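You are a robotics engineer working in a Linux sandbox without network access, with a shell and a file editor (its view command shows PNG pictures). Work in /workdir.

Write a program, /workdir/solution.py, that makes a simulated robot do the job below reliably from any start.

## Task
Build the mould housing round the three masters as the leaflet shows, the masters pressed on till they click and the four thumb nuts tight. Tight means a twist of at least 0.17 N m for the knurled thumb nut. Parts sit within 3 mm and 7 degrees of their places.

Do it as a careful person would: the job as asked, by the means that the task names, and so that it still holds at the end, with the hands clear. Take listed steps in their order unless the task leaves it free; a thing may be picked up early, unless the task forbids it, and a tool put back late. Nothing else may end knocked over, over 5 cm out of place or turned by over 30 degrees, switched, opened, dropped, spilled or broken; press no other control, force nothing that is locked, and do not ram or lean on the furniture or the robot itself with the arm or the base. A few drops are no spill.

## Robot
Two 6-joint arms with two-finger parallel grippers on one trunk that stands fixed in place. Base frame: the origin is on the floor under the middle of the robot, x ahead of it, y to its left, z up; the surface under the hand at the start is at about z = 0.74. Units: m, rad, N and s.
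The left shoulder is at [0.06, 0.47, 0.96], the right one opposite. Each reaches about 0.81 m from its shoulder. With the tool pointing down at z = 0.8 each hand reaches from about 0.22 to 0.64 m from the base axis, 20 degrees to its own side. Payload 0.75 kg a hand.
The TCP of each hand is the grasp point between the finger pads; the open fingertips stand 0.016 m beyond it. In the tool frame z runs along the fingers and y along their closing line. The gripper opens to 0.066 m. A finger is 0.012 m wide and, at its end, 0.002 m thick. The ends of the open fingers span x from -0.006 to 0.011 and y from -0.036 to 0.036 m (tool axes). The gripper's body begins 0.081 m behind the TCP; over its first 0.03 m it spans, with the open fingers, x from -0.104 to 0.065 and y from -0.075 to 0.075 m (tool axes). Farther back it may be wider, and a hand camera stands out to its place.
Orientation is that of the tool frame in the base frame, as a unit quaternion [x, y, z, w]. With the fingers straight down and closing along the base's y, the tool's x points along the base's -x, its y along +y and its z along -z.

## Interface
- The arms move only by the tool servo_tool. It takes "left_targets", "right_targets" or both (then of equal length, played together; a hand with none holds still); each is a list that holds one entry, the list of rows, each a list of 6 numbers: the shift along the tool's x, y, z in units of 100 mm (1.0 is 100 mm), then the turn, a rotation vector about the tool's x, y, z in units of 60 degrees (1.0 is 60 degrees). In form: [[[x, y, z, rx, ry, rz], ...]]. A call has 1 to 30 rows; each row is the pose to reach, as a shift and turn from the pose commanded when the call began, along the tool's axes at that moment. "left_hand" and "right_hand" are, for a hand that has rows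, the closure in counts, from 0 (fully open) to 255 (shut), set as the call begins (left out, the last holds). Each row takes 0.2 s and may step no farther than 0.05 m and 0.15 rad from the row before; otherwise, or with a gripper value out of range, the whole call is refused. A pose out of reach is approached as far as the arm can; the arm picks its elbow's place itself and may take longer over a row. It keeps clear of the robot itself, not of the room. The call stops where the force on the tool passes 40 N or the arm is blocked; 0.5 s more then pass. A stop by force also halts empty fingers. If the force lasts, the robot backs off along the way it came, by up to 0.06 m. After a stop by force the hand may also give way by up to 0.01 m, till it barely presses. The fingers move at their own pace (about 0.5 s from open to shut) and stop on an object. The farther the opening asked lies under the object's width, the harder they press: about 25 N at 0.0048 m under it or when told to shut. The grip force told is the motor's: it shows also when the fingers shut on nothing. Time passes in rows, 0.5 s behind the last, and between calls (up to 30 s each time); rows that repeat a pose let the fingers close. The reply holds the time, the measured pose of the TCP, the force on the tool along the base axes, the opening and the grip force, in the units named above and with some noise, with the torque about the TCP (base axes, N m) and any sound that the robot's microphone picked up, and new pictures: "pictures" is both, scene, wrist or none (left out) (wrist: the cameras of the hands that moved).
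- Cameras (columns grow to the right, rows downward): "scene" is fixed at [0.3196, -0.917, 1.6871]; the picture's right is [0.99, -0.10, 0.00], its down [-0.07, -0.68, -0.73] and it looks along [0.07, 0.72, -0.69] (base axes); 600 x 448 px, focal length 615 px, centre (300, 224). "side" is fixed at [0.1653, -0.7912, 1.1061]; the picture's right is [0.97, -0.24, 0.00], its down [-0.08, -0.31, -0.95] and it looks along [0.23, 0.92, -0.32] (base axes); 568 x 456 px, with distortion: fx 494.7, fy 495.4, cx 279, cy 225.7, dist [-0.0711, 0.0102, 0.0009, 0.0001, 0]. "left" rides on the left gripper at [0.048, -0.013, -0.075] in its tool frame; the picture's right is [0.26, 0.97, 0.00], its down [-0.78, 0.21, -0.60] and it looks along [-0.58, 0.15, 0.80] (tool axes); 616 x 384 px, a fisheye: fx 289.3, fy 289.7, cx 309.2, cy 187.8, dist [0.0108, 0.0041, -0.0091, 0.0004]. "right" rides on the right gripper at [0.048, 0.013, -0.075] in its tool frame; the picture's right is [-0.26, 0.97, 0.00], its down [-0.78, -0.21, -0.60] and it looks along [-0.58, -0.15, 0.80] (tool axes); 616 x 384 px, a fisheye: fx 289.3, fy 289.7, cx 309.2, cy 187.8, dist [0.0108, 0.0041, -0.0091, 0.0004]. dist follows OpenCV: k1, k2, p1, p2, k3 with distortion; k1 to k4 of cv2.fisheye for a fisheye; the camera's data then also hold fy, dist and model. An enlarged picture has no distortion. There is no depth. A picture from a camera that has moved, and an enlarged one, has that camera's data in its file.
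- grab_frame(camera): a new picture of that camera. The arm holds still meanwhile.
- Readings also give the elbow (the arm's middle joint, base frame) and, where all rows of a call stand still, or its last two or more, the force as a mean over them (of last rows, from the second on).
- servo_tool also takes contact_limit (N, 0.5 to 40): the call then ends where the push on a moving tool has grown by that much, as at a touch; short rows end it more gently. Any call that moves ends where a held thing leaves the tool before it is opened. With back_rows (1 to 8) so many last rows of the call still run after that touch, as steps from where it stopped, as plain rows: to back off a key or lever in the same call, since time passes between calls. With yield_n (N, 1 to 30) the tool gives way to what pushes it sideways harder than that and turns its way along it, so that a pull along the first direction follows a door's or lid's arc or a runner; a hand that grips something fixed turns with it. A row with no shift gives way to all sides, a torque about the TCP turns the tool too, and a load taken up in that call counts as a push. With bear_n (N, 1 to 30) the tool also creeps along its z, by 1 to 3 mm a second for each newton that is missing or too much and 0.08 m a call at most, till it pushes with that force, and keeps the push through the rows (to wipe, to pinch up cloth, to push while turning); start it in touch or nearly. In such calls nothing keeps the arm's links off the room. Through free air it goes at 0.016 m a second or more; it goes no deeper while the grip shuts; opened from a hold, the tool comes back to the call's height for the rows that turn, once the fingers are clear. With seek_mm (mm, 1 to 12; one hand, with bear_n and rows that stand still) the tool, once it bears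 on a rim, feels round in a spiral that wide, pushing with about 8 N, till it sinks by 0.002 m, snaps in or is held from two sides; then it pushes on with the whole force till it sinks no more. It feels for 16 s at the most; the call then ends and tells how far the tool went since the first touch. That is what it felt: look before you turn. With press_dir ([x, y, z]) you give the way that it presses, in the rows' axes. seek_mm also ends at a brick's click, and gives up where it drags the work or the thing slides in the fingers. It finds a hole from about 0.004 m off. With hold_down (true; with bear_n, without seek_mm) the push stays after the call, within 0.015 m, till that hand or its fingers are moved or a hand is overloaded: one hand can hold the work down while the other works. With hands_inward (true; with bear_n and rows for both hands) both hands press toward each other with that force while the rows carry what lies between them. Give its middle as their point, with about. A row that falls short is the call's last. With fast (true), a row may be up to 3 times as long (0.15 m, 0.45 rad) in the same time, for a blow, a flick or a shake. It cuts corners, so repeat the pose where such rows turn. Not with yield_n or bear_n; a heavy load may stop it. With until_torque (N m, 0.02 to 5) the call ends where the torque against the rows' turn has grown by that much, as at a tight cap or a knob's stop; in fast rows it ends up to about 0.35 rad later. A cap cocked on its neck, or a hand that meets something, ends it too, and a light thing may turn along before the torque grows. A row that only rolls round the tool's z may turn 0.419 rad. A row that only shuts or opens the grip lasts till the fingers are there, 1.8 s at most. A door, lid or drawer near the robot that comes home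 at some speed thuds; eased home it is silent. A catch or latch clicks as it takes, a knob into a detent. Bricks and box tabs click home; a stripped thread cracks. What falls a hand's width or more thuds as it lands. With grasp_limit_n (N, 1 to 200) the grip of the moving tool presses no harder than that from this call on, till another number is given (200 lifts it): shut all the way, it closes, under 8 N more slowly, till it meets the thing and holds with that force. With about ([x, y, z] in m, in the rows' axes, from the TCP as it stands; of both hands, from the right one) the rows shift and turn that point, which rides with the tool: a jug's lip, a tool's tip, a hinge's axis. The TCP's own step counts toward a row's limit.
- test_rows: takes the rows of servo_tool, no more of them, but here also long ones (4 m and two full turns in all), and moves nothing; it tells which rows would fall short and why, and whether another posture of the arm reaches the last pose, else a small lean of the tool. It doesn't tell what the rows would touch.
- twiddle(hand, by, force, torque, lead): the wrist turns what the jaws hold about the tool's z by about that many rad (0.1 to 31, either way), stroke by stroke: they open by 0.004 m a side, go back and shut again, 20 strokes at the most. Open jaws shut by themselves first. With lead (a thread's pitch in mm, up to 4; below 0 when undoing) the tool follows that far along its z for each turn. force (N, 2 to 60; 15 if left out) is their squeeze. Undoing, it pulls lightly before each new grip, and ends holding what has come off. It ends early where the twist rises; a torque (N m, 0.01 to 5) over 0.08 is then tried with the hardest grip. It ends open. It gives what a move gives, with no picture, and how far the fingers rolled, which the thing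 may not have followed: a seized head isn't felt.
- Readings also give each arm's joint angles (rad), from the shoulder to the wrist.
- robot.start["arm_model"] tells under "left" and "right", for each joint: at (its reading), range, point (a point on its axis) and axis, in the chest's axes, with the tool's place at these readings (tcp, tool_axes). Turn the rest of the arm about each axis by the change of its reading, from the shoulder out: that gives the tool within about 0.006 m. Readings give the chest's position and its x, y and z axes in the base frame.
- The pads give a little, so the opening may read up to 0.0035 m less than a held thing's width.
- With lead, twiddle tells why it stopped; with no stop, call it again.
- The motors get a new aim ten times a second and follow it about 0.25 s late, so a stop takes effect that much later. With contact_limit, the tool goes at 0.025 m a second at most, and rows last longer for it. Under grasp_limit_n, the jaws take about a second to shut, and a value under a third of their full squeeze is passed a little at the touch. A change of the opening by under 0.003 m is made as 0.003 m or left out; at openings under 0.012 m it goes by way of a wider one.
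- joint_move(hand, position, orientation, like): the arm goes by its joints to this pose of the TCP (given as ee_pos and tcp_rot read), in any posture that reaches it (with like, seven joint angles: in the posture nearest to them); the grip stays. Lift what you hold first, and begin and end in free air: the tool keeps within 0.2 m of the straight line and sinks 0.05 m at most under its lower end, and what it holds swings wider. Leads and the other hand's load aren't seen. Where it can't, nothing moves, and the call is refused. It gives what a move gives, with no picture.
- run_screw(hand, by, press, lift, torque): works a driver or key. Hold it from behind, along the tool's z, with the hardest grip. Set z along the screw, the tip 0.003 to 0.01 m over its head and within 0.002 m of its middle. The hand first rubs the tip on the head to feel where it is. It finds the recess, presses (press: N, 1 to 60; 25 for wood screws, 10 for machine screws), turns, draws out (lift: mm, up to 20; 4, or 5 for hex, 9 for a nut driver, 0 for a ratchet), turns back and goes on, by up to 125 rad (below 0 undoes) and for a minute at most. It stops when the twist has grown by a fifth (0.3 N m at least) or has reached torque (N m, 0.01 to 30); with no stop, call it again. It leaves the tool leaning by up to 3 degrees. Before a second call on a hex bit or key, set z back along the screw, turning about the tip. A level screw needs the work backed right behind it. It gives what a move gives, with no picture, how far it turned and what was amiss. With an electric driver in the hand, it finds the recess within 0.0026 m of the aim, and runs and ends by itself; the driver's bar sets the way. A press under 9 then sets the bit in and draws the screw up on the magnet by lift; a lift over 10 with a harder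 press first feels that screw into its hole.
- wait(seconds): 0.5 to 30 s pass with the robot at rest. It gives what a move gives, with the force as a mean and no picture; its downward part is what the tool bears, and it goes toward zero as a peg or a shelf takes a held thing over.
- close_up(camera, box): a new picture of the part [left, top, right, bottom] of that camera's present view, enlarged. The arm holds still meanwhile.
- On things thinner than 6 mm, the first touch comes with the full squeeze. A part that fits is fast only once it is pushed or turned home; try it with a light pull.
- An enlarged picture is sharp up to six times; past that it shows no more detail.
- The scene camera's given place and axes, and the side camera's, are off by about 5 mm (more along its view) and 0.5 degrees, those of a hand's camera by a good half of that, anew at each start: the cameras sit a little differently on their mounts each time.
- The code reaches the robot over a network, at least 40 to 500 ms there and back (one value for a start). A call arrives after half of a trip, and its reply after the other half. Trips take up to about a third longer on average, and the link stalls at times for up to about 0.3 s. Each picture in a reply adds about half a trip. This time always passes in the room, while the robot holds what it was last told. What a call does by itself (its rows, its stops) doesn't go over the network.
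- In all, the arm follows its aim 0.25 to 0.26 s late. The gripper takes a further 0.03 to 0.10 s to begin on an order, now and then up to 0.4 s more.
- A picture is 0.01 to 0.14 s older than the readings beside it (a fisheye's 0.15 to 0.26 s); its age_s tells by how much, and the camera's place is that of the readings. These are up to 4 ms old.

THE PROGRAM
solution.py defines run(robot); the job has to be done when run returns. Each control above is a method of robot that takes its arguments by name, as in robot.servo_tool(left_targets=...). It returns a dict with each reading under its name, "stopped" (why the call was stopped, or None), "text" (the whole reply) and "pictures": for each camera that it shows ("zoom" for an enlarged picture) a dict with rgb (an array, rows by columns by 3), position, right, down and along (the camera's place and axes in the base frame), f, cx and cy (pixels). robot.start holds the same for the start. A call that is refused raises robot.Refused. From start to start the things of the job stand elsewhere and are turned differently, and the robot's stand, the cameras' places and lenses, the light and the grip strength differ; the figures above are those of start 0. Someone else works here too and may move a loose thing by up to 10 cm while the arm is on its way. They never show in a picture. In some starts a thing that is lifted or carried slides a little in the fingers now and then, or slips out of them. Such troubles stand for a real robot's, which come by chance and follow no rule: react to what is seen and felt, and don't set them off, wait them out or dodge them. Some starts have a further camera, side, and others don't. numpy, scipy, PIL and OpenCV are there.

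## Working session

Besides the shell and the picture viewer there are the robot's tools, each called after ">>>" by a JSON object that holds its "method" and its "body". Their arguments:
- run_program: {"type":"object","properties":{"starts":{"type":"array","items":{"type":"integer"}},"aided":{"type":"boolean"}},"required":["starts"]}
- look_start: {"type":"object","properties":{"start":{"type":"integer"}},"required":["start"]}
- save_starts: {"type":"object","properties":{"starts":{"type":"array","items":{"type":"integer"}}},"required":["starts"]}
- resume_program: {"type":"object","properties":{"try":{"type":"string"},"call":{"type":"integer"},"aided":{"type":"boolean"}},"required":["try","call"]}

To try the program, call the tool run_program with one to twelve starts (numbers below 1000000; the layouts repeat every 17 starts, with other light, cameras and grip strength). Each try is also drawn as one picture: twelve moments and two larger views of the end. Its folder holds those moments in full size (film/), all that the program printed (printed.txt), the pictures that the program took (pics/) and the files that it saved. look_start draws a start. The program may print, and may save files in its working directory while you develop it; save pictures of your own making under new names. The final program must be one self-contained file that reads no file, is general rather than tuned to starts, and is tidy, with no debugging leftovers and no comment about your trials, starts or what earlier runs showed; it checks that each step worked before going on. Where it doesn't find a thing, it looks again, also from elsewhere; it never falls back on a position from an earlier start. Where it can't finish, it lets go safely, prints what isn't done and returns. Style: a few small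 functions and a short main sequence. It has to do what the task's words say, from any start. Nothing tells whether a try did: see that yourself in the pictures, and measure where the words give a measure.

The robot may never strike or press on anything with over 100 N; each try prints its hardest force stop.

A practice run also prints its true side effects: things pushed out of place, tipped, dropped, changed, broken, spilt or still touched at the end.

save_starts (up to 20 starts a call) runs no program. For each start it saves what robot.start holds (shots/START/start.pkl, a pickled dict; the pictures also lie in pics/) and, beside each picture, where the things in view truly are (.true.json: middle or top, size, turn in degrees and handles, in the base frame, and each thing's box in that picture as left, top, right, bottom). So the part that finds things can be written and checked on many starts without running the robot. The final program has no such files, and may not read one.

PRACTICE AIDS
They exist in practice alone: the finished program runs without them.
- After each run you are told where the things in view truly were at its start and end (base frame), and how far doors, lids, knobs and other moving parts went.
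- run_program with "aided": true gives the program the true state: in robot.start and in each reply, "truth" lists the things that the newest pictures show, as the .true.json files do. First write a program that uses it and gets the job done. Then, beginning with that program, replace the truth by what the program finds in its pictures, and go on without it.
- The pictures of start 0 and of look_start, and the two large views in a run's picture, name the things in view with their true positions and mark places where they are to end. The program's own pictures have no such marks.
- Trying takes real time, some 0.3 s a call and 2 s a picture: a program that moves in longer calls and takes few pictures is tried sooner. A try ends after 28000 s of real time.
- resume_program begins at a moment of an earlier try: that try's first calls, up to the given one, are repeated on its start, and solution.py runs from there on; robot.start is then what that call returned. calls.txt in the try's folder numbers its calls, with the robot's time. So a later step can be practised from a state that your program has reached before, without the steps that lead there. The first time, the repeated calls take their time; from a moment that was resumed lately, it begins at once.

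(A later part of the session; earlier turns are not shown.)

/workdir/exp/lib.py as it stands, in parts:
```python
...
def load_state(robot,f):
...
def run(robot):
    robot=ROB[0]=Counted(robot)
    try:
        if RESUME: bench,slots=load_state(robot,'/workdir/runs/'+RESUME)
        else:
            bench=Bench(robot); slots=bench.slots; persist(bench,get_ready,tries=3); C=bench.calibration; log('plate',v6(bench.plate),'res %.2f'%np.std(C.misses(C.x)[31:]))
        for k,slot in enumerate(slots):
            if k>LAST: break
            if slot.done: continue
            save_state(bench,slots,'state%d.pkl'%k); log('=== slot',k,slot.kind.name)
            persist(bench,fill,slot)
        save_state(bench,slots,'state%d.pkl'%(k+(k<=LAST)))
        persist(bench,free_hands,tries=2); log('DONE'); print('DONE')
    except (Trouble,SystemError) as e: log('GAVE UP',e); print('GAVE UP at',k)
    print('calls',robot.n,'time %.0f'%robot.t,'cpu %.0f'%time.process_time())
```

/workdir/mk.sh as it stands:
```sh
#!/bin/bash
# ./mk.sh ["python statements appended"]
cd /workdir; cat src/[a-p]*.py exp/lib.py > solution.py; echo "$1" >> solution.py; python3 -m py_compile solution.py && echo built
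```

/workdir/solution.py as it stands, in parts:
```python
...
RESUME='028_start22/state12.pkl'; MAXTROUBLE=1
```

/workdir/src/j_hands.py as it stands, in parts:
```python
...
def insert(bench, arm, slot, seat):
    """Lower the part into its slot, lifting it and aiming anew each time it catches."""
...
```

```bash
cd /workdir; cat src/j_hands.py
```

```text
# ---------------------------------------------------------------- fine motions

class Approach:
    """Toward a goal along a line in short steps, steered by the readings so that given points keep to that line."""

    EASE = np.array([1.3, 2, 3, 10, 10, 12]) * 1e-3

    def __init__(self, arm, goal, points=(FINGERTIP,), axis=UP):
        self.arm, self.goal, self.points, self.axis = arm, goal, np.array(points), axis
        self.focus, self.at_ease = self.points.mean(0), None
        self.across = np.eye(3) - np.outer(axis, axis)

    @property
    def miss(self):
        return (apply(self.goal, self.focus) - apply(self.arm.tool, self.focus)) @ self.across

    @property
    def height(self):
        return (apply(self.arm.tool, self.focus) - apply(self.goal, self.focus)) @ self.axis

    @property
    def stray(self):
        return np.linalg.norm((apply(self.arm.tool, self.points) - apply(self.goal, self.points)) @ self.across, axis=1).max()

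    def command(self, changes):
        if not self.arm.drive(self.arm.joints(self.arm.target) + changes):
            raise Trouble("the " + self.arm.name + " arm was stopped")

    def step(self, rise, gain=0.6):
        """Move along the line; sideways it is mostly the wrist that steers, as it has the least friction."""
        along, rates = np.eye(3) - self.across, self.arm.rates(self.focus)
        miss = np.r_[self.miss, to_vector(self.goal @ inv(self.arm.tool))[3:]]
        care = (np.kron(np.diag([1, 0]), self.across / (0.3 * MM) ** 2 + along / (2 * MM) ** 2)
                + np.kron(np.diag([0, 1]), self.across / (0.45 * DEG) ** 2 + along / (0.15 * DEG) ** 2))
        steer = np.linalg.solve(rates.T @ care @ rates + np.diag(self.EASE ** -2), rates.T @ care @ miss)
        self.command(gain * steer + np.linalg.solve(rates, np.r_[rise * self.axis, 0, 0, 0]))

    def push(self, force, rows=1):
        """Have the joints' springs add a force to what the hand bears on."""
        if self.at_ease is None:
            self.at_ease = self.arm.joints(self.arm.target)
        self.command(np.outer(np.arange(1, rows + 1) / rows, force @ self.arm.rates(self.focus)[:3] / STIFFNESS))

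    def ease(self):
        """Take the push off again, slowly."""
        if self.at_ease is not None:
            self.command(np.outer(np.linspace(0.2, 1, 5), self.at_ease - self.arm.joints(self.arm.target)))
        self.at_ease = None

    def swoop(self, level, opening=None):
        """Go to a level without steering."""
        end = pose(level * self.axis) @ self.goal
        count = int(max(gap(self.arm.tool, end) / np.array([10 * MM, 0.1]))) + 2
        if not self.arm.follow(between(self.arm.tool, end, np.arange(1, count + 1) / count), opening):
            raise Trouble("the " + self.arm.name + " arm was stopped")

    def sink(self, level, step=3 * MM):
        """Go on to a level; tells whether nothing was in the way."""
        mark, idle, free = self.height, 0, max(self.arm.load, 1.5)
        while self.height > level + 0.7 * MM:
            drop = np.clip(self.height - level, 1.2 * MM, step)
            self.step(-drop, 0.6 if self.arm.load < free + 2 else 0.2)
            idle += drop
            if self.height < mark - 0.8 * MM:
                mark, idle, free = self.height, 0, min(max(self.arm.load, 1.5), free + 0.5)
            if self.arm.load > free + 8 or idle > 5 * MM and self.arm.load > free + 3.5 or idle > 16 * MM:
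                self.step(idle + 2 * MM, 0)
                return False
        return True

    def line_up(self, tolerance, tries=7):
        for _ in range(tries):
            if self.stray < tolerance:
                break
            self.step(0, 0.7)

    def climb(self, level):
        for _ in range(20):
            if self.height > level:
                break
            self.step((8 if self.arm.load > -2 else 4.5) * MM)


# ---------------------------------------------------------------- picking and placing

def match(views, shape, T, spread, covers, turns):
    """Fit a shape near a pose, searching a little wider, and in these turns, if it does not match well at once."""
    fit = fit_pose(views, shape, T, spread, covers, (24, 14, 7, 4))
    if fit.support >= FAIR_MATCH:
        return fit
    slides = np.mgrid[-8:9, -8:9, 0:1].reshape(3, -1).T * 0.4 * np.sqrt(spread[:3, :3].trace() / 2)
    starts = [slid(views, shape, T @ turned, slides, 4, covers)[1] for turned in turns]
    fits = [fit_pose(views, shape, start, spread, covers, (14, 7, 4)) for start in starts]
    return best_of([(fit.support + 0.05, fit)] + [(other.support, other) for other in fits])[1]


def sight(bench, arm, thing, spread, turns=(np.eye(4),)):
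    """Refine a thing's pose in a new picture; tells whether it matched."""
    view = arm.look(thing.corners, 25)
    fit = match([view], thing.kind.shape, thing.T, spread, screens(bench, thing.T, thing), turns)
    debug_fit(bench, arm, view, thing, fit)
    if fit.support > GOOD_MATCH:
        thing.T = fit.T
    return fit.support > GOOD_MATCH


def sight_lying(bench, arm, thing):
    """Refine the pose of a thing that lies on the ground."""
    tilt = 1.5 if gap(settled(bench, thing.kind, thing.T), thing.T)[1] < 2 * DEG else 5
    turns = inv(thing.T) @ about(thing.T[:3, 3], rot_z(np.array([0, -15, 15, -30, 30]) * DEG)) @ thing.T
    if not sight(bench, arm, thing, seen_from(thing.T, doubt((3, 3, tilt / 2), (tilt, tilt, 5))), turns):
        raise Trouble("the " + thing.kind.name + " is not where it was")


def track_plate(bench, views, spread=2 * MM, turns=()):
    """Measure anew where the plate stands, as it can slide: by the frame once that is on, and then by itself."""
    fits = []
    for frame in [thing for thing in bench.things if thing.kind is FRAME and thing.slot] + [None]:
        shape, T = (FRAME.shape, frame.T) if frame else (PLATE, bench.plate)
        covers = [(thing.kind.shape, thing.T) for thing in bench.things if thing is not frame]
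        fits.append(match(views, shape, T, doubt((spread / MM,) * 2 + (0.02,), (0.005, 0.005, spread / 3 / MM)), covers, turns))
        debug_plate(bench, views[0], fits[-1], covers, shape)
        if fits[-1].support > 0.45:
            bench.move_plate(fits[-1].T @ inv(T) @ bench.plate)
            spread, turns = 1.5 * MM, ()
    if max(fit.support for fit in fits) < GOOD_MATCH and fits[0].count > 40:
        raise Trouble("the base plate is not where it was")


def look_at_slot(bench, arm, slot):
    size = np.maximum(slot.kind.half[:2].max(), 35 * MM) / MM
    track_plate(bench, [arm.look(apply(bench.plate, slot.T[:3, 3]) + block((-size, size), (-size, size), (-35, 0)))])


def inspect(bench, arm):
    """Measure how the part sits in the fingers."""
    thing = arm.held
    thing.T = arm.tool @ arm.hold
    turns = inv(arm.hold) @ about(PINCH, rot_y(np.array([0, -10, 10, -20, 20, -32, 32]) * DEG)) @ arm.hold
    if not arm.holding or not sight(bench, arm, thing, seen_from(arm.hold, doubt((1.5, 0.4, 1.5), (1, 4, 1))), turns):
        raise Trouble("the " + thing.kind.name + " is not seen in the hand")
    arm.hold = inv(arm.tool) @ thing.T


def close_on(arm, thing, like, number):
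    """Shut the fingers on a thing, which comes to lie square and midway between them."""
    kind = thing.kind
    arm.grip(0)
    arm.grip(0)
    if abs(arm.width + 1.5 * MM - kind.widths[number]) > 3.5 * MM:
        raise Trouble("the fingers missed the " + kind.name)
    hold = inv(arm.tool) @ thing.T @ kind.likes[like]
    pinch = hold @ kind.grasps[number] @ pose(PINCH)
    squared = about(pinch[:3, 3], swing(pinch[:3, 1], (0, 1, 0)))
    arm.held, arm.hold = thing, shift(y=-pinch[1, 3]) @ squared @ hold


def pick(bench, arm, thing, skew, like, number):
    kind = thing.kind
    expected = thing.T @ kind.likes[like]
    park(bench, bench.other(arm))
    top = thing.corners[:, 2].max() - apply(expected @ kind.grasps[number], FINGERTIP)[2]
    travel(bench, arm, raised(arm, skewed(expected @ kind.grasps[number], skew), top + 18 * MM), kind.widths[number] + 2 * SPARE)
    sight_lying(bench, arm, thing)
    like = gap(thing.T @ kind.likes, expected)[1].argmin()
    approach = Approach(arm, skewed(thing.T @ kind.likes[like] @ kind.grasps[number], skew))
    approach.swoop(top + 4 * MM)
    approach.sink(6 * MM, 6 * MM)
    approach.sink(0)
    if approach.height > 3 * MM:
        approach.swoop(top + 18 * MM)
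        raise Trouble("the fingers cannot get round the " + kind.name)
    approach.line_up(1.2 * MM, 3)
    close_on(arm, thing, like, number)
    approach.climb(14 * MM if kind.tone == "blue" else 4 * MM)
    approach.swoop(35 * MM)
    inspect(bench, arm)


def let_go(bench, arm, spare=SPARE):
    """Open the fingers and draw them up clear of the part."""
    thing, approach = arm.held, Approach(arm, arm.tool)
    thing.T, arm.held = arm.tool @ arm.hold, None
    arm.follow(arm.tool[None], arm.width + 1.5 * MM + 2 * spare, 2)
    top = thing.corners[:, 2].max() - apply(arm.tool, FINGERTIP)[2]
    approach.climb(min(top, 12 * MM))
    approach.swoop(top + 20 * MM)


def bring(bench, arm, T, entry):
    """Carry the part to just above a pose and see how it sits in the fingers."""
    travel(bench, arm, shift(z=entry + 20 * MM) @ T @ inv(arm.hold))
    inspect(bench, arm)


def lowering(arm, T):
    """The approach that takes the held part down to a pose, steered by its lowest points."""
    corners = arm.held.kind.shape.corners
    heights = apply(T, corners)[:, 2]
    return Approach(arm, T @ inv(arm.hold), apply(arm.hold, corners[heights < heights.min() + 2 * MM]))


def put_down(bench, arm, T):
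    bring(bench, arm, T, 0)
    thing, approach = arm.held, lowering(arm, T)
    approach.swoop(7 * MM)
    approach.sink(-4 * MM)
    if approach.height > 5 * MM:
        raise Trouble("the " + thing.kind.name + " does not get down to the board")
    let_go(bench, arm)
    thing.T = settled(bench, thing.kind, thing.T)
    sight_lying(bench, arm, thing)


def hand_over(bench, giver, T, like, number):
    """Pass a wall to the other hand in the air."""
    taker, thing = bench.other(giver), giver.held
    grasp = thing.kind.likes[like] @ thing.kind.grasps[number]
    travel(bench, giver, T @ inv(giver.hold))
    inspect(bench, giver)
    travel(bench, taker, thing.T @ grasp @ shift(z=-45 * MM), 24 * MM)
    sight(bench, taker, thing, doubt(1.5, 1))
    goal = thing.T @ grasp
    approach = Approach(taker, goal, axis=-goal[:3, 2])
    approach.swoop(8 * MM)
    approach.line_up(2 * MM, 3)
    approach.swoop(0)
    approach.line_up(1 * MM, 4)
    close_on(taker, thing, like, number)
    giver.held = None
    giver.grip(24 * MM)
    Approach(giver, giver.tool, axis=-giver.tool[:3, 2]).swoop(50 * MM)
    park(bench, giver)
    inspect(bench, taker)
    return taker


def insert(bench, arm, slot, seat):
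    """Lower the part into its slot, lifting it and aiming anew each time it catches."""
    for other in bench.arms:
        other.heard = ""
    for attempt in range(8):
        aside = rot_z(2.4 * attempt)[:3, 0] * 0.45 * MM * np.sqrt(max(attempt - 1, 0))
        bring(bench, arm, bench.plate @ seat, slot.entry)
        look_at_slot(bench, arm, slot)
        approach = lowering(arm, pose(aside) @ bench.plate @ seat)
        approach.swoop(slot.entry + 10 * MM)
        approach.sink(slot.entry + 2.5 * MM, 2 * MM)
        approach.line_up(0.5 * MM)
        debug_step(approach, "gate")
        if approach.sink(slot.entry - 4 * MM, 1.5 * MM):
            approach.sink(min(6 * MM, slot.entry), 7 * MM)
            approach.sink(-5 * MM, 2.5 * MM)
        debug_step(approach, "end")
        if approach.height < 2.2 * MM:
            return approach
        approach.climb(slot.entry + 3 * MM)
    raise Trouble("the " + slot.kind.name + " does not go in")


def clicked(bench):
    return any(sound in arm.heard for arm in bench.arms for sound in ("snap", "click"))


def push_till_click(bench, approach, most):
    """Push down harder and harder, and sideways against the way that the master tips, till it clicks or slips."""
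    lowest = approach.height - 3 * MM
    for _ in range(most // 4 + 3):
        if clicked(bench) or approach.height < lowest or np.linalg.norm(approach.miss) > 5 * MM:
            break
        approach.push(0.5 * approach.miss / MM - np.clip(most - approach.arm.load, 0, 4) * UP)
        debug_step(approach, "press")
    approach.ease()


def prodding(arm, relief, point, leans):
    """Poses of the shut hand with its tip on a point, and how badly each suits a push straight down."""
    turns = rot_z(np.arange(24)[:, None] * 15 * DEG) @ rot_y(np.pi + np.r_[0, leans, np.negative(leans)] * DEG)
    poses = pose(point) @ turns.reshape(-1, 4, 4) @ pose(-FINGERTIP)
    askew = abs(np.cross(unit((point - arm.shoulder) * (1, 1, 0)), poses[:, :3, 2])[:, 2])
    return poses, strain(arm, relief, shift(z=5 * MM) @ poses, 0) + 8 * askew


def press_home(bench, thing):
    """Press a master on with the shut fingers on its top."""
    kind, relief, top = thing.kind, bench.relief(thing), thing.kind.half[2] * UP
    poses, costs = map(np.array, zip(*(prodding(arm, relief, apply(thing.T, top), (10, 20, 30, 40)) for arm in bench.arms)))
    costs += 8 * (1 + poses[..., 2, 2]) + [np.dot((3, 0.15), gap(arm.tool, poses[0])) for arm in bench.arms]
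    side, number = np.unravel_index(costs.argmin(), costs.shape)
    arm, hold = bench.arms[side], pose(-apply(thing.T, top)) @ poses[side, number]
    park(bench, bench.other(arm))
    travel(bench, arm, shift(z=22 * MM) @ poses[side, number], 30 * MM)
    if not sight(bench, arm, thing, doubt((1.5, 1.5, 0.3), (1.5, 1.5, 0.01 if kind.round else 2))):
        raise Trouble("the " + kind.name + " is not seen on its peg")
    approach = Approach(arm, pose(apply(thing.T, top)) @ hold)
    approach.swoop(13 * MM, 0)
    approach.sink(5.5 * MM)
    approach.line_up(0.5 * MM, 4)
    approach.sink(-3 * MM, 2 * MM)
    push_till_click(bench, approach, 32)
    approach.climb(approach.height + 3 * MM)
    approach.swoop(25 * MM)
```

```bash
cd /workdir; cat src/h_plan.py src/f_scene.py src/bb_kit.py
```

```text
# ---------------------------------------------------------------- choosing grasps and regrasps

REGRASP, SPARE, SKEWS = 4.0, 6 * MM, np.array([0, -12, 12]) * DEG


class Slot:
    """Where a part has to go, in the plate's axes; it begins to engage at entry above that."""

    def __init__(self, kind, x, y, z, entry, yaw=0):
        self.kind, self.T, self.entry = kind, shift(x * MM, y * MM, z * MM) @ rot_z(yaw * DEG), entry * MM
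        self.thing, self.done, self.turned = None, False, 0


def sits(bench, thing, slot):
    """Whether a part is in a slot, to judge by its last sighting; a nut may be anywhere along its thread."""
    offset = apply(inv(bench.plate), thing.T[:3, 3]) - slot.T[:3, 3]
    offset[2] -= np.clip(offset[2], -5 * MM, 0) * (thing.kind is NUT)
    return np.linalg.norm(offset) < 4 * MM and gap(thing.T @ thing.kind.likes, bench.plate @ slot.T)[1].min() < 10 * DEG


def strain(arm, relief, poses, widths, rise=30 * MM):
    """How awkward tool poses are for an arm; infinite where it cannot reach them or would touch something."""
    costs = np.full(poses.shape[:-2], np.inf)
    halves = np.broadcast_to(np.round((widths / 2 + SPARE) / MM).astype(int), costs.shape)
    for half in np.unique(halves):
        fit = (halves == half) & (abs(poses[..., 2, 1]) < 0.55) & (poses[..., 2, 2] < -0.3)
        if fit.any():
            slack = np.minimum(arm.slack(poses[fit]), arm.slack(shift(z=rise) @ poses[fit]))
            fit[fit] = slack > 0.03
            room = relief.room(poses[fit], hand_points(int(half)))
            steep = np.maximum(poses[fit][:, 2, 2] + 0.7, 0) + poses[fit][:, 2, 1] ** 2
            stretch = 0.25 / (arm.joints(poses[fit])[:, 2] - 0.2) ** 2
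            costs[fit] = 0.05 / slack[slack > 0.03] + stretch + np.array([np.inf, 3, 0.7, 0])[room] + 8 * steep
            for T in arm.unlucky:
                costs[fit] += 1.5 * (np.dot((12, 3), gap(T, poses[fit])) < 1.5)
    return costs


def skewed(poses, angle):
    """Tool poses turned about the upright through the pinch; the part turns to suit as the fingers shut."""
    return about(apply(poses, PINCH), rot_z(angle)) @ poses


def pick_costs(bench, relief, thing):
    """The cost of taking a part as it lies, by arm, skew, like of the part and grasp."""
    kind = thing.kind
    poses = skewed((thing.T @ kind.likes)[:, None] @ kind.grasps, SKEWS[:, None, None])
    costs = np.array([strain(arm, relief, poses, kind.widths) for arm in bench.arms])
    return costs + 2 * (1 + poses[..., 2, 2]) + kind.risks + 10 * abs(SKEWS)[:, None, None]


def free_spots(bench, relief, shun=None, count=9):
    """Level places, well apart and far from everything, where a part may be put down."""
    x, y = np.mgrid[-165:100:10, -305:306:10].reshape(2, -1) * MM
    grid = np.ix_(*(low + np.arange(n) * MM for low, n in zip(relief.LOW, relief.SIZE)))
    free = cv2.distanceTransform(np.uint8(relief.heights < ground_height(*grid) + 2 * MM), cv2.DIST_L2, 3)
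    places = np.c_[x, y, ground_height(x, y)]
    clearance = free[relief.cells(places)] * MM
    merit = np.where(clearance > 35 * MM, np.minimum(clearance, 0.06) - 0.08 * abs(y) - 0.2 * abs(x + 0.145), -np.inf)
    if shun is not None:
        merit[np.linalg.norm(apply(bench.board, places) - shun[:3, 3], axis=1) < 0.11] = -np.inf
    spots = []
    while len(spots) < count and merit.max() > -np.inf:
        spots.append(places[merit.argmax()])
        merit[np.linalg.norm(places - spots[-1], axis=1) < 55 * MM] = -np.inf
    return bench.board @ pose(spots)


def stances(kind):
    """Ways to let a part go on the ground: its pose, the rest that it comes to, and how far it topples into that."""
    options = []
    for number, (tilt, spin) in enumerate(kind.stances):
        for topple in (0, kind.topple / 2, kind.topple) if tilt == 0 else (0,):
            for twist in {spin, kind.stances[-1][1]} if tilt == 0 else (spin,):
                for side in (1, -1) if tilt + topple else (1,):
                    T = kind.grounded(rot_y(side * (tilt + topple) * DEG) @ rot_z(twist * DEG))
                    for yaw in range(0, 360, 15):
                        rest = (yaw + 90 - 90 * side) % (360 // kind.flips) if tilt % 180 else (yaw + twist) % (360 // kind.spins)
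                        options.append((rot_z(yaw * DEG) @ T, 24 * number + rest // 15, topple))
    return map(np.array, zip(*options))


@functools.cache
def hands_apart(kind):
    """For each grasp of one hand and each of the other (on each like of the part), whether both fit on it at once."""
    second = (kind.likes[:, None] @ kind.grasps).reshape(-1, 4, 4)
    points = np.r_[PALM.skin(20 * MM), finger_shape(8).skin(9 * MM)]
    solids = PALM.solids + finger_shape(8).solids
    apart = np.zeros((len(kind.grasps), len(second)), bool)
    for k, first in enumerate(kind.grasps):
        wide = np.flatnonzero(second[:, :3, 2] @ first[:3, 2] < 0.2)
        moved = apply(inv(first) @ second[wide], points)
        apart[k, wide] = np.all([solid.distance(moved).min(1) > 12 * MM for solid in solids], 0)
    return apart.reshape(len(kind.grasps), len(kind.likes), -1)


class Plan:
    """The cheapest way to get a part into its slot, by way of the board or the other hand where need be."""

    def __init__(self, bench, thing, slot, detour=False):
        self.bench, self.thing, self.slot, self.kind, self.detour = bench, thing, slot, thing.kind, detour
        self.relief = bench.relief(thing)
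        self.seats = bench.plate @ slot.T @ self.kind.likes
        self.onward = np.array([self.seating(arm, self.kind.grasps, self.kind.widths).min(0) for arm in bench.arms])
        self.direct, self.stops = self.onward.copy(), None

    def seating(self, arm, grasps, widths):
        lean = np.arccos(np.clip(-grasps[:, 2, 2], -1, 1))
        off_centre = np.hypot(*apply(grasps, PINCH)[:, :2].T)
        costs = strain(arm, self.relief, self.seats[:, None] @ grasps, widths - 3 * MM, self.slot.entry + 12 * MM)
        return costs + 4 * lean ** 2 + 20 * off_centre

    def add_stops(self):
        """Work out what it costs to go on from each place and rest on the board."""
        kind, spots = self.kind, free_spots(self.bench, self.relief, self.thing.T if self.detour else None)
        poses, rests, topples = stances(kind)
        self.stops = (spots[:, None] @ poses).reshape(-1, 4, 4)
        rests = (72 * np.arange(len(spots))[:, None] + rests).ravel()
        topples = np.tile(topples, len(spots))
        costs = np.array([strain(arm, self.relief, self.stops[:, None] @ kind.grasps, kind.widths) for arm in self.bench.arms])
        for _ in range(3):
            worth = np.full(rests.max() + 1, np.inf)
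            np.minimum.at(worth, rests[topples == 0], (costs + kind.risks + self.onward[:, None]).min((0, 2))[topples == 0])
            self.worth = worth[rests] + REGRASP + topples / 20
            by_stop = (costs + self.worth[:, None]).min(1)
            self.onward = np.minimum(self.direct, by_stop)
        if self.detour:
            self.onward = by_stop

    def meetings(self, giver, grasps):
        """For a wall in these grasps: the cheapest pose in the air to pass it on, and the other hand's grasp."""
        kind, taker = self.kind, self.bench.other(giver)
        air = pose((0.34, 0, 0.93)) @ (rot_x(np.arange(24) * 15 * DEG) @ rot_z(np.array([0, np.pi]))[:, None]).reshape(-1, 4, 4)
        second = (kind.likes[:, None] @ kind.grasps).reshape(-1, 4, 4)
        costs = []
        for arm, held in ((giver, grasps), (taker, second)):
            poses = air[:, None] @ held
            slack = np.minimum(arm.slack(poses), arm.slack(poses @ shift(z=-50 * MM)))
            costs.append(np.where((slack > 0.1) & (poses[..., 2, 2] < 0.05), 0.2 / np.maximum(slack, 0.1), np.inf))
        nearest = np.add(*gap(grasps[:, None], kind.grasps) * np.array([30, 1])[:, None, None]).argmin(1)
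        onward = np.tile(self.direct[self.bench.arms.index(taker)], len(kind.likes))
        taking = np.where(hands_apart(kind).reshape(len(kind.grasps), -1)[nearest], onward, np.inf)
        total = (costs[0].T[:, :, None] + costs[1] + taking[:, None]).reshape(len(grasps), -1)
        where, which = np.unravel_index(total.argmin(1), costs[1].shape)
        return total.min(1) + REGRASP, air[where], which

    def first_grasp(self):
        """Cost and arm, then skew, like of the part and number of the grasp with which to pick it up."""
        kind, costs = self.kind, pick_costs(self.bench, self.relief, self.thing)
        if self.detour or (costs + self.onward[:, None, None]).min() > REGRASP + 2:
            if kind.topple:
                self.add_stops()
            elif kind.tone == "blue":
                self.onward = np.minimum(self.direct, [self.meetings(arm, kind.grasps)[0] for arm in self.bench.arms])
        total = costs + self.onward[:, None, None]
        side, skew, like, number = np.unravel_index(total.argmin(), total.shape)
        return total.min(), self.bench.arms[side], SKEWS[skew], like, number

    def next_move(self, arm):
        """What to do with the part as it truly sits in the hand: the kind of move and its goal."""
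        grasp, width = inv(arm.hold)[None], np.array([arm.width + 1.5 * MM])
        costs = self.seating(arm, grasp, width)[:, 0] + (np.inf if self.detour else 0)
        options = [(costs.min(), "seat", self.slot.T @ self.kind.likes[costs.argmin()])]
        if costs.min() > REGRASP and self.kind.topple:
            if self.stops is None:
                self.add_stops()
            costs = strain(arm, self.relief, self.stops @ grasp, width) + self.worth
            options.append((costs.min(), "rest", self.stops[costs.argmin()]))
        elif costs.min() > REGRASP and self.kind.tone == "blue":
            costs, air, which = self.meetings(arm, grasp)
            options.append((costs[0], "pass", (air[0], *divmod(which[0], len(self.kind.grasps)))))
        cost, move, goal = min(options, key=lambda option: option[0])
        if cost == np.inf:
            raise Trouble("no way to go on with the " + self.kind.name)
        return move, goal


def leaflet():
    """All slots in the order of the leaflet's steps."""
    top = 48 - POCKET_DEPTH
    return ([Slot(kind, 0, y, kind.half[2] / MM + 0.5, PEG_TOP - 0.5) for kind, y in ((EGG, 40), (CRYSTAL, 0), (CONE, -40))]
            + [Slot(POST, x, y, top - 24, STUD_TOP + POCKET_DEPTH) for x, y in STUDS[::-1]]
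            + [Slot(LONG_WALL, x, 0, 22, top) for x in (45, -45)]
            + [Slot(SHORT_WALL, 0, y, 22, top, 90) for y in (75, -75)]
            + [Slot(FRAME, 0, 0, top + 3, STUD_TOP - top)]
            + [Slot(NUT, x, y, STUD_TOP + 4.8, 1.7) for x, y in STUDS[::-1]])


# ---------------------------------------------------------------- the scene and what may hit what

BOARD, TABLE_EDGE, LEAFLET_EDGE = (-185, 115, 340), -225, 160
RACKS = [(SHORT_WALL, -85), (SHORT_WALL, -30), (LONG_WALL, 25), (LONG_WALL, 80)]
RACK_Y, FRAME_REST = -225, (40, 230)
HOMES = [(FRAME, shift(*np.array([*FRAME_REST, 3]) * MM))] + [(kind, shift(x * MM, RACK_Y * MM, 10 * MM)) for kind, x in RACKS]
TALLEST, LOOSE_TOP = 70 * MM, 48 * MM
STAND_FRONT, STAND_TOP = 0.183, 0.846


def fittings_shape():
    """The wooden blocks that hold the walls and the rails under the frame, in the plate's axes."""
    blocks = [prism(oblong(4.7, 5.8), -BOARD_DEPTH, 0, (x + 7.2 * a, RACK_Y + 0.72 * b * kind.half[1] / MM))
              for kind, x in RACKS for a in (1, -1) for b in (1, -1)]
    rails = [prism(oblong(60, 6), -BOARD_DEPTH, 0, np.add(FRAME_REST, (0, y))) for y in (40, -40)]
    return Shape([], blocks + rails)


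FITTINGS = fittings_shape()


class Thing:
    def __init__(self, kind, T):
        self.kind, self.T, self.slot = kind, T, None

    @property
    def corners(self):
        return apply(self.T, self.kind.shape.corners)


def ground_height(x, y):
    """Height of the board or the table at places given in the plate's axes."""
    on_board = (x > BOARD[0] * MM) & (x < BOARD[1] * MM) & (abs(y) < BOARD[2] * MM)
    return -np.where(on_board, BOARD_DEPTH, TABLE_DEPTH) * MM


class Relief:
    """A height map of everything in the way, widened by each of a few margins."""

    LOW, SIZE, MARGINS = np.array([-0.45, -0.6]), (850, 1200), (1, 3, 7)

    def __init__(self, board, plate, things, leaflet_edge, blind):
        self.back = inv(board)
        x, y = np.ix_(*(low + np.arange(n) * MM for low, n in zip(self.LOW, self.SIZE)))
        self.heights = np.float32(ground_height(x, y))
        for shape, T in [(PLATE, plate), (FITTINGS, board)] + [(thing.kind.shape, thing.T) for thing in things]:
            self.stamp(apply(self.back @ T, shape.skin(0.7 * MM)))
        self.ground = self.heights.copy()
        if blind:
            self.heights[:] = TALLEST + 20 * MM
        stand = board[0, 0] * x + board[0, 1] * y + board[0, 3] < STAND_FRONT
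        self.heights[stand] = np.maximum(self.heights[stand], STAND_TOP - board[2, 3])
        self.heights = np.maximum(self.heights, np.float32(2.5 * (x - np.interp(y, *leaflet_edge)) - TABLE_DEPTH * MM))
        discs = [cv2.getStructuringElement(cv2.MORPH_ELLIPSE, (2 * m + 1,) * 2) for m in self.MARGINS]
        self.maps = [cv2.dilate(self.heights, disc) for disc in discs]

    def cells(self, points):
        cells = ((points[..., :2] - self.LOW) / MM + 0.5).astype(np.int32)
        return np.clip(cells[..., 0], 0, self.SIZE[0] - 1), np.clip(cells[..., 1], 0, self.SIZE[1] - 1)

    def stamp(self, points):
        np.maximum.at(self.heights, self.cells(points), np.float32(points[:, 2]))

    def dropped(self, shape, T):
        """A pose moved up or down till the shape lies on what is under it."""
        points = apply(self.back @ T, shape.skin(3 * MM))
        return shift(z=np.sort(self.ground[self.cells(points)] - points[:, 2])[-4]) @ T

    def room(self, poses, points):
        """For each pose, with how many of the margins the points that ride on it stay clear."""
        levels, points = [np.zeros(0, int)], np.float32(points)
        for k in range(0, len(poses), 200):
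            moved = apply(np.float32(self.back @ poses[k:k + 200]), points)
            which, low = np.nonzero((moved[..., 2] < TALLEST + 21 * MM) | (moved[..., 0] > LEAFLET_EDGE * MM))
            cells, height = self.cells(moved[which, low]), moved[which, low, 2]
            levels.append(sum(np.bincount(which, height <= heights[cells], len(moved)) == 0 for heights in self.maps))
        return np.concatenate(levels)


@functools.cache
def hand_points(half_opening):
    """Points on the hand, those of the palm set out a little."""
    palm = [solid.skin(step * MM) for solid, step in zip(PALM.solids, (10, 8, 10, 30))]
    palm = [points + 3 * MM * unit(points - solid.middle) for points, solid in zip(palm, PALM.solids)]
    fingers = [solid.skin(step * MM) for solid, step in zip(finger_shape(half_opening).solids, (4, 8, 12) * 2)]
    return np.concatenate(fingers + palm)


# ---------------------------------------------------------------- the kit, in millimetres

STUDS = np.array([[-45, 75], [-45, -75], [45, 75], [45, -75]])
STUD_TOP, POCKET_DEPTH, BOARD_DEPTH, TABLE_DEPTH = 57.3, 3, 12, 23
PEG_PITCH, PEG_TOP = 40, 6.2
FINGERTIP, PINCH = np.array([3.75, 0, 15.5]) * MM, np.array([3.75, 0, 14.5]) * MM


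def plate_shape():
    edges = [mark(ring(oblong(67.5, 97.5, 5), 0), 1, "white", 3 * MM),
             mark(ring(oblong(3.25, 54.75), 0, (-62.5, 0)), 1, "red", 3 * MM)]
    bodies = [prism(oblong(67.5, 97.5), -BOARD_DEPTH, 0)]
    for at in STUDS:
        edges.append(mark(ring(oblong(12.88, 12.88), 0, at), 1, "any", 3 * MM))
        stud = [(2.5, 0), (2.5, STUD_TOP - 6), (2.5, STUD_TOP - 1.5), (1.3, STUD_TOP)]
        edges += [loft(lathe(part, 20, at), step=step * MM, foot=False) for part, step in ((stud[:2], 3), (stud[1:], 0.5))]
        bodies.append(lathe(stud[::2], 8, at))
    for y in (-PEG_PITCH, 0, PEG_PITCH):
        peg = [(3, 0), (3, PEG_TOP - 1), (2, PEG_TOP)]
        edges.append(loft(lathe(peg, 20, (0, y))))
        bodies.append(lathe(peg[:2], 8, (0, y)))
    return Shape(edges, bodies)


def master_shape(tone, *pieces):
    """A master from pieces, each a profile and its number of sides, with the hole in its foot."""
    hole = mark(ring(circle(3.5, 24), pieces[0][0][0][1]), -1)
    return Shape([loft(lathe(profile, sides), tone) for profile, sides in pieces] + [hole],
                 [lathe(profile, min(sides, 18)) for profile, sides in pieces])


def post_shape():
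    side = np.r_[[[11.88, -2.9], [5.95, -2.9], [5.95, 2.9], [11.88, 2.9]], oblong(11.88, 11.88, 1.3)[:6]]
    outline = np.concatenate([side @ np.linalg.matrix_power([[0, 1], [-1, 0]], k) for k in range(4)])
    bores = [mark(ring(circle(3.5, 24), 23.9 * end), end) for end in (1, -1)]
    corners = [prism(oblong(4.49, 4.49), -23.9, 23.9, at) for at in oblong(7.39, 7.39)]
    return Shape([loft(prism(outline, -23.9, 23.9))] + bores, [prism(oblong(5.95, 5.95), -23.9, 23.9)] + corners)


def wall_shape(half_length):
    slab = prism(oblong(2, half_length), -22, 22)
    return Shape([loft(slab, "blue")], [slab])


def frame_shape():
    edges = [loft(prism(oblong(57, 87, 4), -3, 3), "any", 3 * MM)]
    for face in (1, -1):
        edges.append(mark(ring(oblong(33.2, 63.2, 2.5), 3 * face), face, "any", 3 * MM))
        edges += [mark(ring(circle(3.9, 24), 3 * face, at), face) for at in STUDS]
    bars = [prism(oblong(12, 87), -3, 3, (x, 0)) for x in (45, -45)]
    return Shape(edges, bars + [prism(oblong(57, 12), -3, 3, (0, y)) for y in (75, -75)])


def nut_shape():
    disc, collar = lathe([(12.3, -2.5), (12.3, 6.5)]), lathe([(6, -6.5), (6, -2.5)])
    bores = [mark(ring(circle(2.73, 24), 6.5 * end), end) for end in (1, -1)]
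    return Shape([loft(disc, "brass"), loft(collar, "brass")] + bores, [disc[:, ::2], collar[:, ::3]])


def finger_rings(half_opening, side):
    """Cross-sections of a finger in the tool's axes, from its root to its tip."""
    sections = [(-76, -22, 22, 5, 29), (-58, -30, 30, 6, 29), (-25, -15.6, 17, 3.55, 18), (15.5, -1.2, 8.7, -0.35, 1.5)]
    rings = []
    for z, left, right, inner, outer in sections:
        outline = np.array([[right, outer], [left, outer], [left, inner], [right, inner]]) + (0, half_opening)
        rings.append(ring((outline * (1, side))[::side], z))
    return np.array(rings)


def block(x, y, z):
    return np.array(list(itertools.product(x, y, z))) * MM


@functools.cache
def finger_shape(half_opening):
    fingers = [finger_rings(half_opening, side) for side in (1, -1)]
    return Shape([loft(rings[2:], "black", foot=False) for rings in fingers],
                 [rings[k:k + 2] for rings in fingers for k in (2, 1, 0)])


def palm_shape():
    """The fingers' rail, both camera housings and the wrist."""
    rail = np.r_[block((-23, 23), (-77, 77), (-73, -112)), block((-40, 30), (-30, 30), (-85, -112))]
    cube = np.r_[block((20, 66), (-26, 26), (-86,)), block((52,), (-26, 26), (-98, -73))]
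    box = np.r_[block((-122, -40), (-23, 23), (-110, -141)), block((-106,), (-23, 23), (-93,))]
    return Shape([], [rail, cube, box, block((-40, 40), (-40, 40), (-110, -240))])


PLATE, PALM = plate_shape(), palm_shape()


def grasps(width, points, angles, spin=0, roll=0, risk=0):
    """Tool poses that pinch a part at these points across its y (turned by spin and roll), leaned by these angles."""
    turned = rot_z(spin * DEG) @ rot_x(roll * DEG)
    return [(pose(np.array(point) * MM) @ turned @ rot_y(np.pi + side * angle * DEG) @ pose(-PINCH), width * MM, risk)
            for point in points for angle in angles for side in ((1, -1) if angle % 180 else (1,))]


class Kind:
    """A kind of part: its shape about its middle, the turns that leave it the same, how it lies and how it is held."""

    def __init__(self, name, shape, tone, spins, flips, rests, holds, topple=0, leans=()):
        self.name, self.shape, self.tone, self.round = name, shape, tone, spins == 24
        self.spins, self.flips, self.stances, self.topple = spins, flips, rests, topple
        self.likes = (rot_z(np.arange(spins) * 2 * np.pi / spins) @ rot_y(np.arange(flips) * np.pi)[:, None]).reshape(-1, 4, 4)
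        self.rests = [self.grounded(rot_y(tilt * DEG) @ rot_z(spin * DEG)) for tilt, spin in rests]
        self.grasps, self.widths, self.risks = map(np.array, zip(*holds))
        self.lies = [rot_z(np.arange(0, 360 // (flips if tilt % 180 else spins), 15) * DEG) @ rot_y(tilt * DEG) @ rot_z(spin * DEG)
                     for tilt, spin in rests + [(lean, 0) for lean in leans]]
        self.half = np.abs(shape.corners).max(0)

    def grounded(self, T):
        return shift(z=-apply(T, self.shape.corners)[:, 2].min()) @ T


def wall_kind(name, half_length, places):
    holds = grasps(4, [(0, y, 12) for y in places], (0, 15, 30, 40, 50, 60, 68), 90)
    return Kind(name, wall_shape(half_length), "blue", 2, 2, [(0, 0), (90, 0)], holds)


ANGLES = (0, 15, 30, 45, 60, 75, 90, 105, 120, 140)
EGG_PROFILE = [(12.2, -17), (12.2, -7), (12.94, -5), (12.94, -1), (12.5, 3), (11.1, 7), (9.84, 10), (7.8, 13),
               (5.6, 15), (3.55, 16.3), (1, 17)]
EGG = Kind("egg", master_shape("orange", (EGG_PROFILE, 36)), "orange", 24, 1, [(0, 0), (105, 0)],
           grasps(25, [(0, 0, -9)], ANGLES), 24)
CONE = Kind("cone", master_shape("red", ([(12, -18), (12, -7.7), (3.3, 17), (2.6, 18)], 36)), "red", 24, 1,
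            [(0, 0), (109, 0)], grasps(24, [(0, 0, -11.5)], ANGLES), 26)
CRYSTAL = Kind("crystal", master_shape("purple", ([(11.1, -18), (11.1, -10.1)], 36), ([(13, -10.1), (13, 6.9), (0.3, 18)], 6)),
               "purple", 6, 1, [(0, 0), (90, 90)],
               grasps(22.5, [(0, 0, -5)], ANGLES[:-1]) + grasps(26, [(0, 0, -3)], ANGLES[3:], 90), 20)
POST = Kind("post", post_shape(), "any", 4, 2, [(0, 0), (90, 0)],
            grasps(24, [(0, 0, 9)], (0, 15, 30, 40, 50, 60, 75, 90)) + grasps(32.6, [(0, 0, 9)], (30, 40, 50), 45, risk=3)
            + grasps(48, [(0, 0, 0)], (0, 15, 30, 45), roll=90, risk=1), 10)
LONG_WALL, SHORT_WALL = wall_kind("long wall", 68, (-52, -26, 0, 26, 52)), wall_kind("short wall", 38, (-20, 0, 20))
FRAME = Kind("frame", frame_shape(), "black", 2, 2, [(0, 0)],
             grasps(24, [(0, 75, -0.5)], (0, 15, 30)) + grasps(24, [(45, y, -0.5) for y in (-20, 0, 20)], (0, 15, 30), 90))
NUT = Kind("nut", nut_shape(), "brass", 24, 1, [(0, 0), (90, 0), (180, 0)],
           grasps(24.6, [(0, 0, 1)], (0, 15, 30, 40, 50, 60, 90, 130, 180)), 24, leans=(28, 55))
MASTERS = EGG, CRYSTAL, CONE
KIT = {FRAME: 1, LONG_WALL: 2, SHORT_WALL: 2, EGG: 1, CRYSTAL: 1, CONE: 1, NUT: 4, POST: 4}
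```

```bash
cd /workdir; python3 - <<'E'
import sys; sys.path.insert(0,'dev'); from ed import *
sub('exp/lib.py',"if RESUME: bench,slots=load_state(robot,'/workdir/runs/'+RESUME)","if RESUME: bench,slots=load_state(robot,'/workdir/runs/'+RESUME.replace('#',os.getcwd().split('start')[-1].split('_')[0].split('/')[0]))")
E
./mk.sh "RESUME='028_start#/state12.pkl'; MAXTROUBLE=1"; ls -d runs/02[67]*; ls runs/026_start0 | head
```

```text
built
runs/026_start0
runs/027_start8
calls.txt
film
film.png
log.txt
o001.pkl
pics
printed.txt
s001.jpg
s002.jpg
s003.jpg
```

>>> {"method": "resume_program", "body": {"try": "028_start22", "call": 900}}

```text
start 22: the program ran to its end; ended at 2212 s after 675 calls; force stops 0; side effects: none; picture: runs/029_start22/film.png
truly, at the start (base frame, m): slotted corner post middle [0.367, 0.268, 0.775], turned 154.0 degrees; slotted corner post middle [0.292, 0.23, 0.775], turned 177.0 degrees; slotted corner post middle [0.311, 0.42, 0.752], turned -179.0 degrees; slotted corner post middle [0.304, 0.182, 0.775], turned -175.0 degrees; long acrylic wall middle [0.55, -0.185, 0.773], turned -90.0 degrees; long acrylic wall middle [0.495, -0.185, 0.773], turned -90.0 degrees; short acrylic wall middle [0.44, -0.185, 0.773], turned -90.0 degrees; short acrylic wall middle [0.385, -0.185, 0.773], turned -90.0 degrees; black clamp frame middle [0.51, 0.27, 0.766], turned -90.0 degrees; orange egg master middle [0.335, 0.02, 0.768], turned -90.0 degrees; purple crystal master middle [0.371, 0.137, 0.762], turned -35.0 degrees; red cone master middle [0.335, 0.08, 0.769], turned -90.0 degrees; knurled thumb nut middle [0.315, -0.022, 0.757], turned -150.0 degrees; knurled thumb nut middle [0.275, 0.06, 0.749],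 turned 131.0 degrees; knurled thumb nut middle [0.416, -0.287, 0.757], turned -134.0 degrees; knurled thumb nut middle [0.293, -0.321, 0.752], turned 179.0 degrees
truly, at the end (base frame, m): slotted corner post middle [0.422, -0.035, 0.784], turned 1.0 degrees; slotted corner post middle [0.513, 0.115, 0.784], turned -1.0 degrees; slotted corner post middle [0.423, 0.116, 0.784], turned 179.0 degrees; slotted corner post middle [0.513, -0.035, 0.784], turned 89.0 degrees; long acrylic wall middle [0.423, 0.04, 0.785], turned -90.0 degrees; long acrylic wall middle [0.513, 0.04, 0.785], turned -90.0 degrees; short acrylic wall middle [0.468, 0.115, 0.785], turned -1.0 degrees; short acrylic wall middle [0.467, -0.034, 0.785], turned 179.0 degrees; black clamp frame middle [0.467, 0.041, 0.811], turned -91.0 degrees; orange egg master middle [0.468, 0.08, 0.78], turned -20.0 degrees; purple crystal master middle [0.468, 0.04, 0.781], turned 150.0 degrees; red cone master middle [0.467, 0.0, 0.781], turned -57.0 degrees; knurled thumb nut middle [0.513, 0.115, 0.82], turned 138.0 degrees; knurled thumb nut middle [0.422, -0.034, 0.82], turned 8.0 degrees; knurled thumb nut middle [0.512, -0.035, 0.82], turned 100.0 degrees; knurled thumb nut middle [0.417, 0.124, 0.821], turned 22.0 degrees
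Mishap: the nut is not seen in the hand
Mishap: the base plate is not where it was
GAVE UP at 15
calls 1575 time 2212 cpu 20
```

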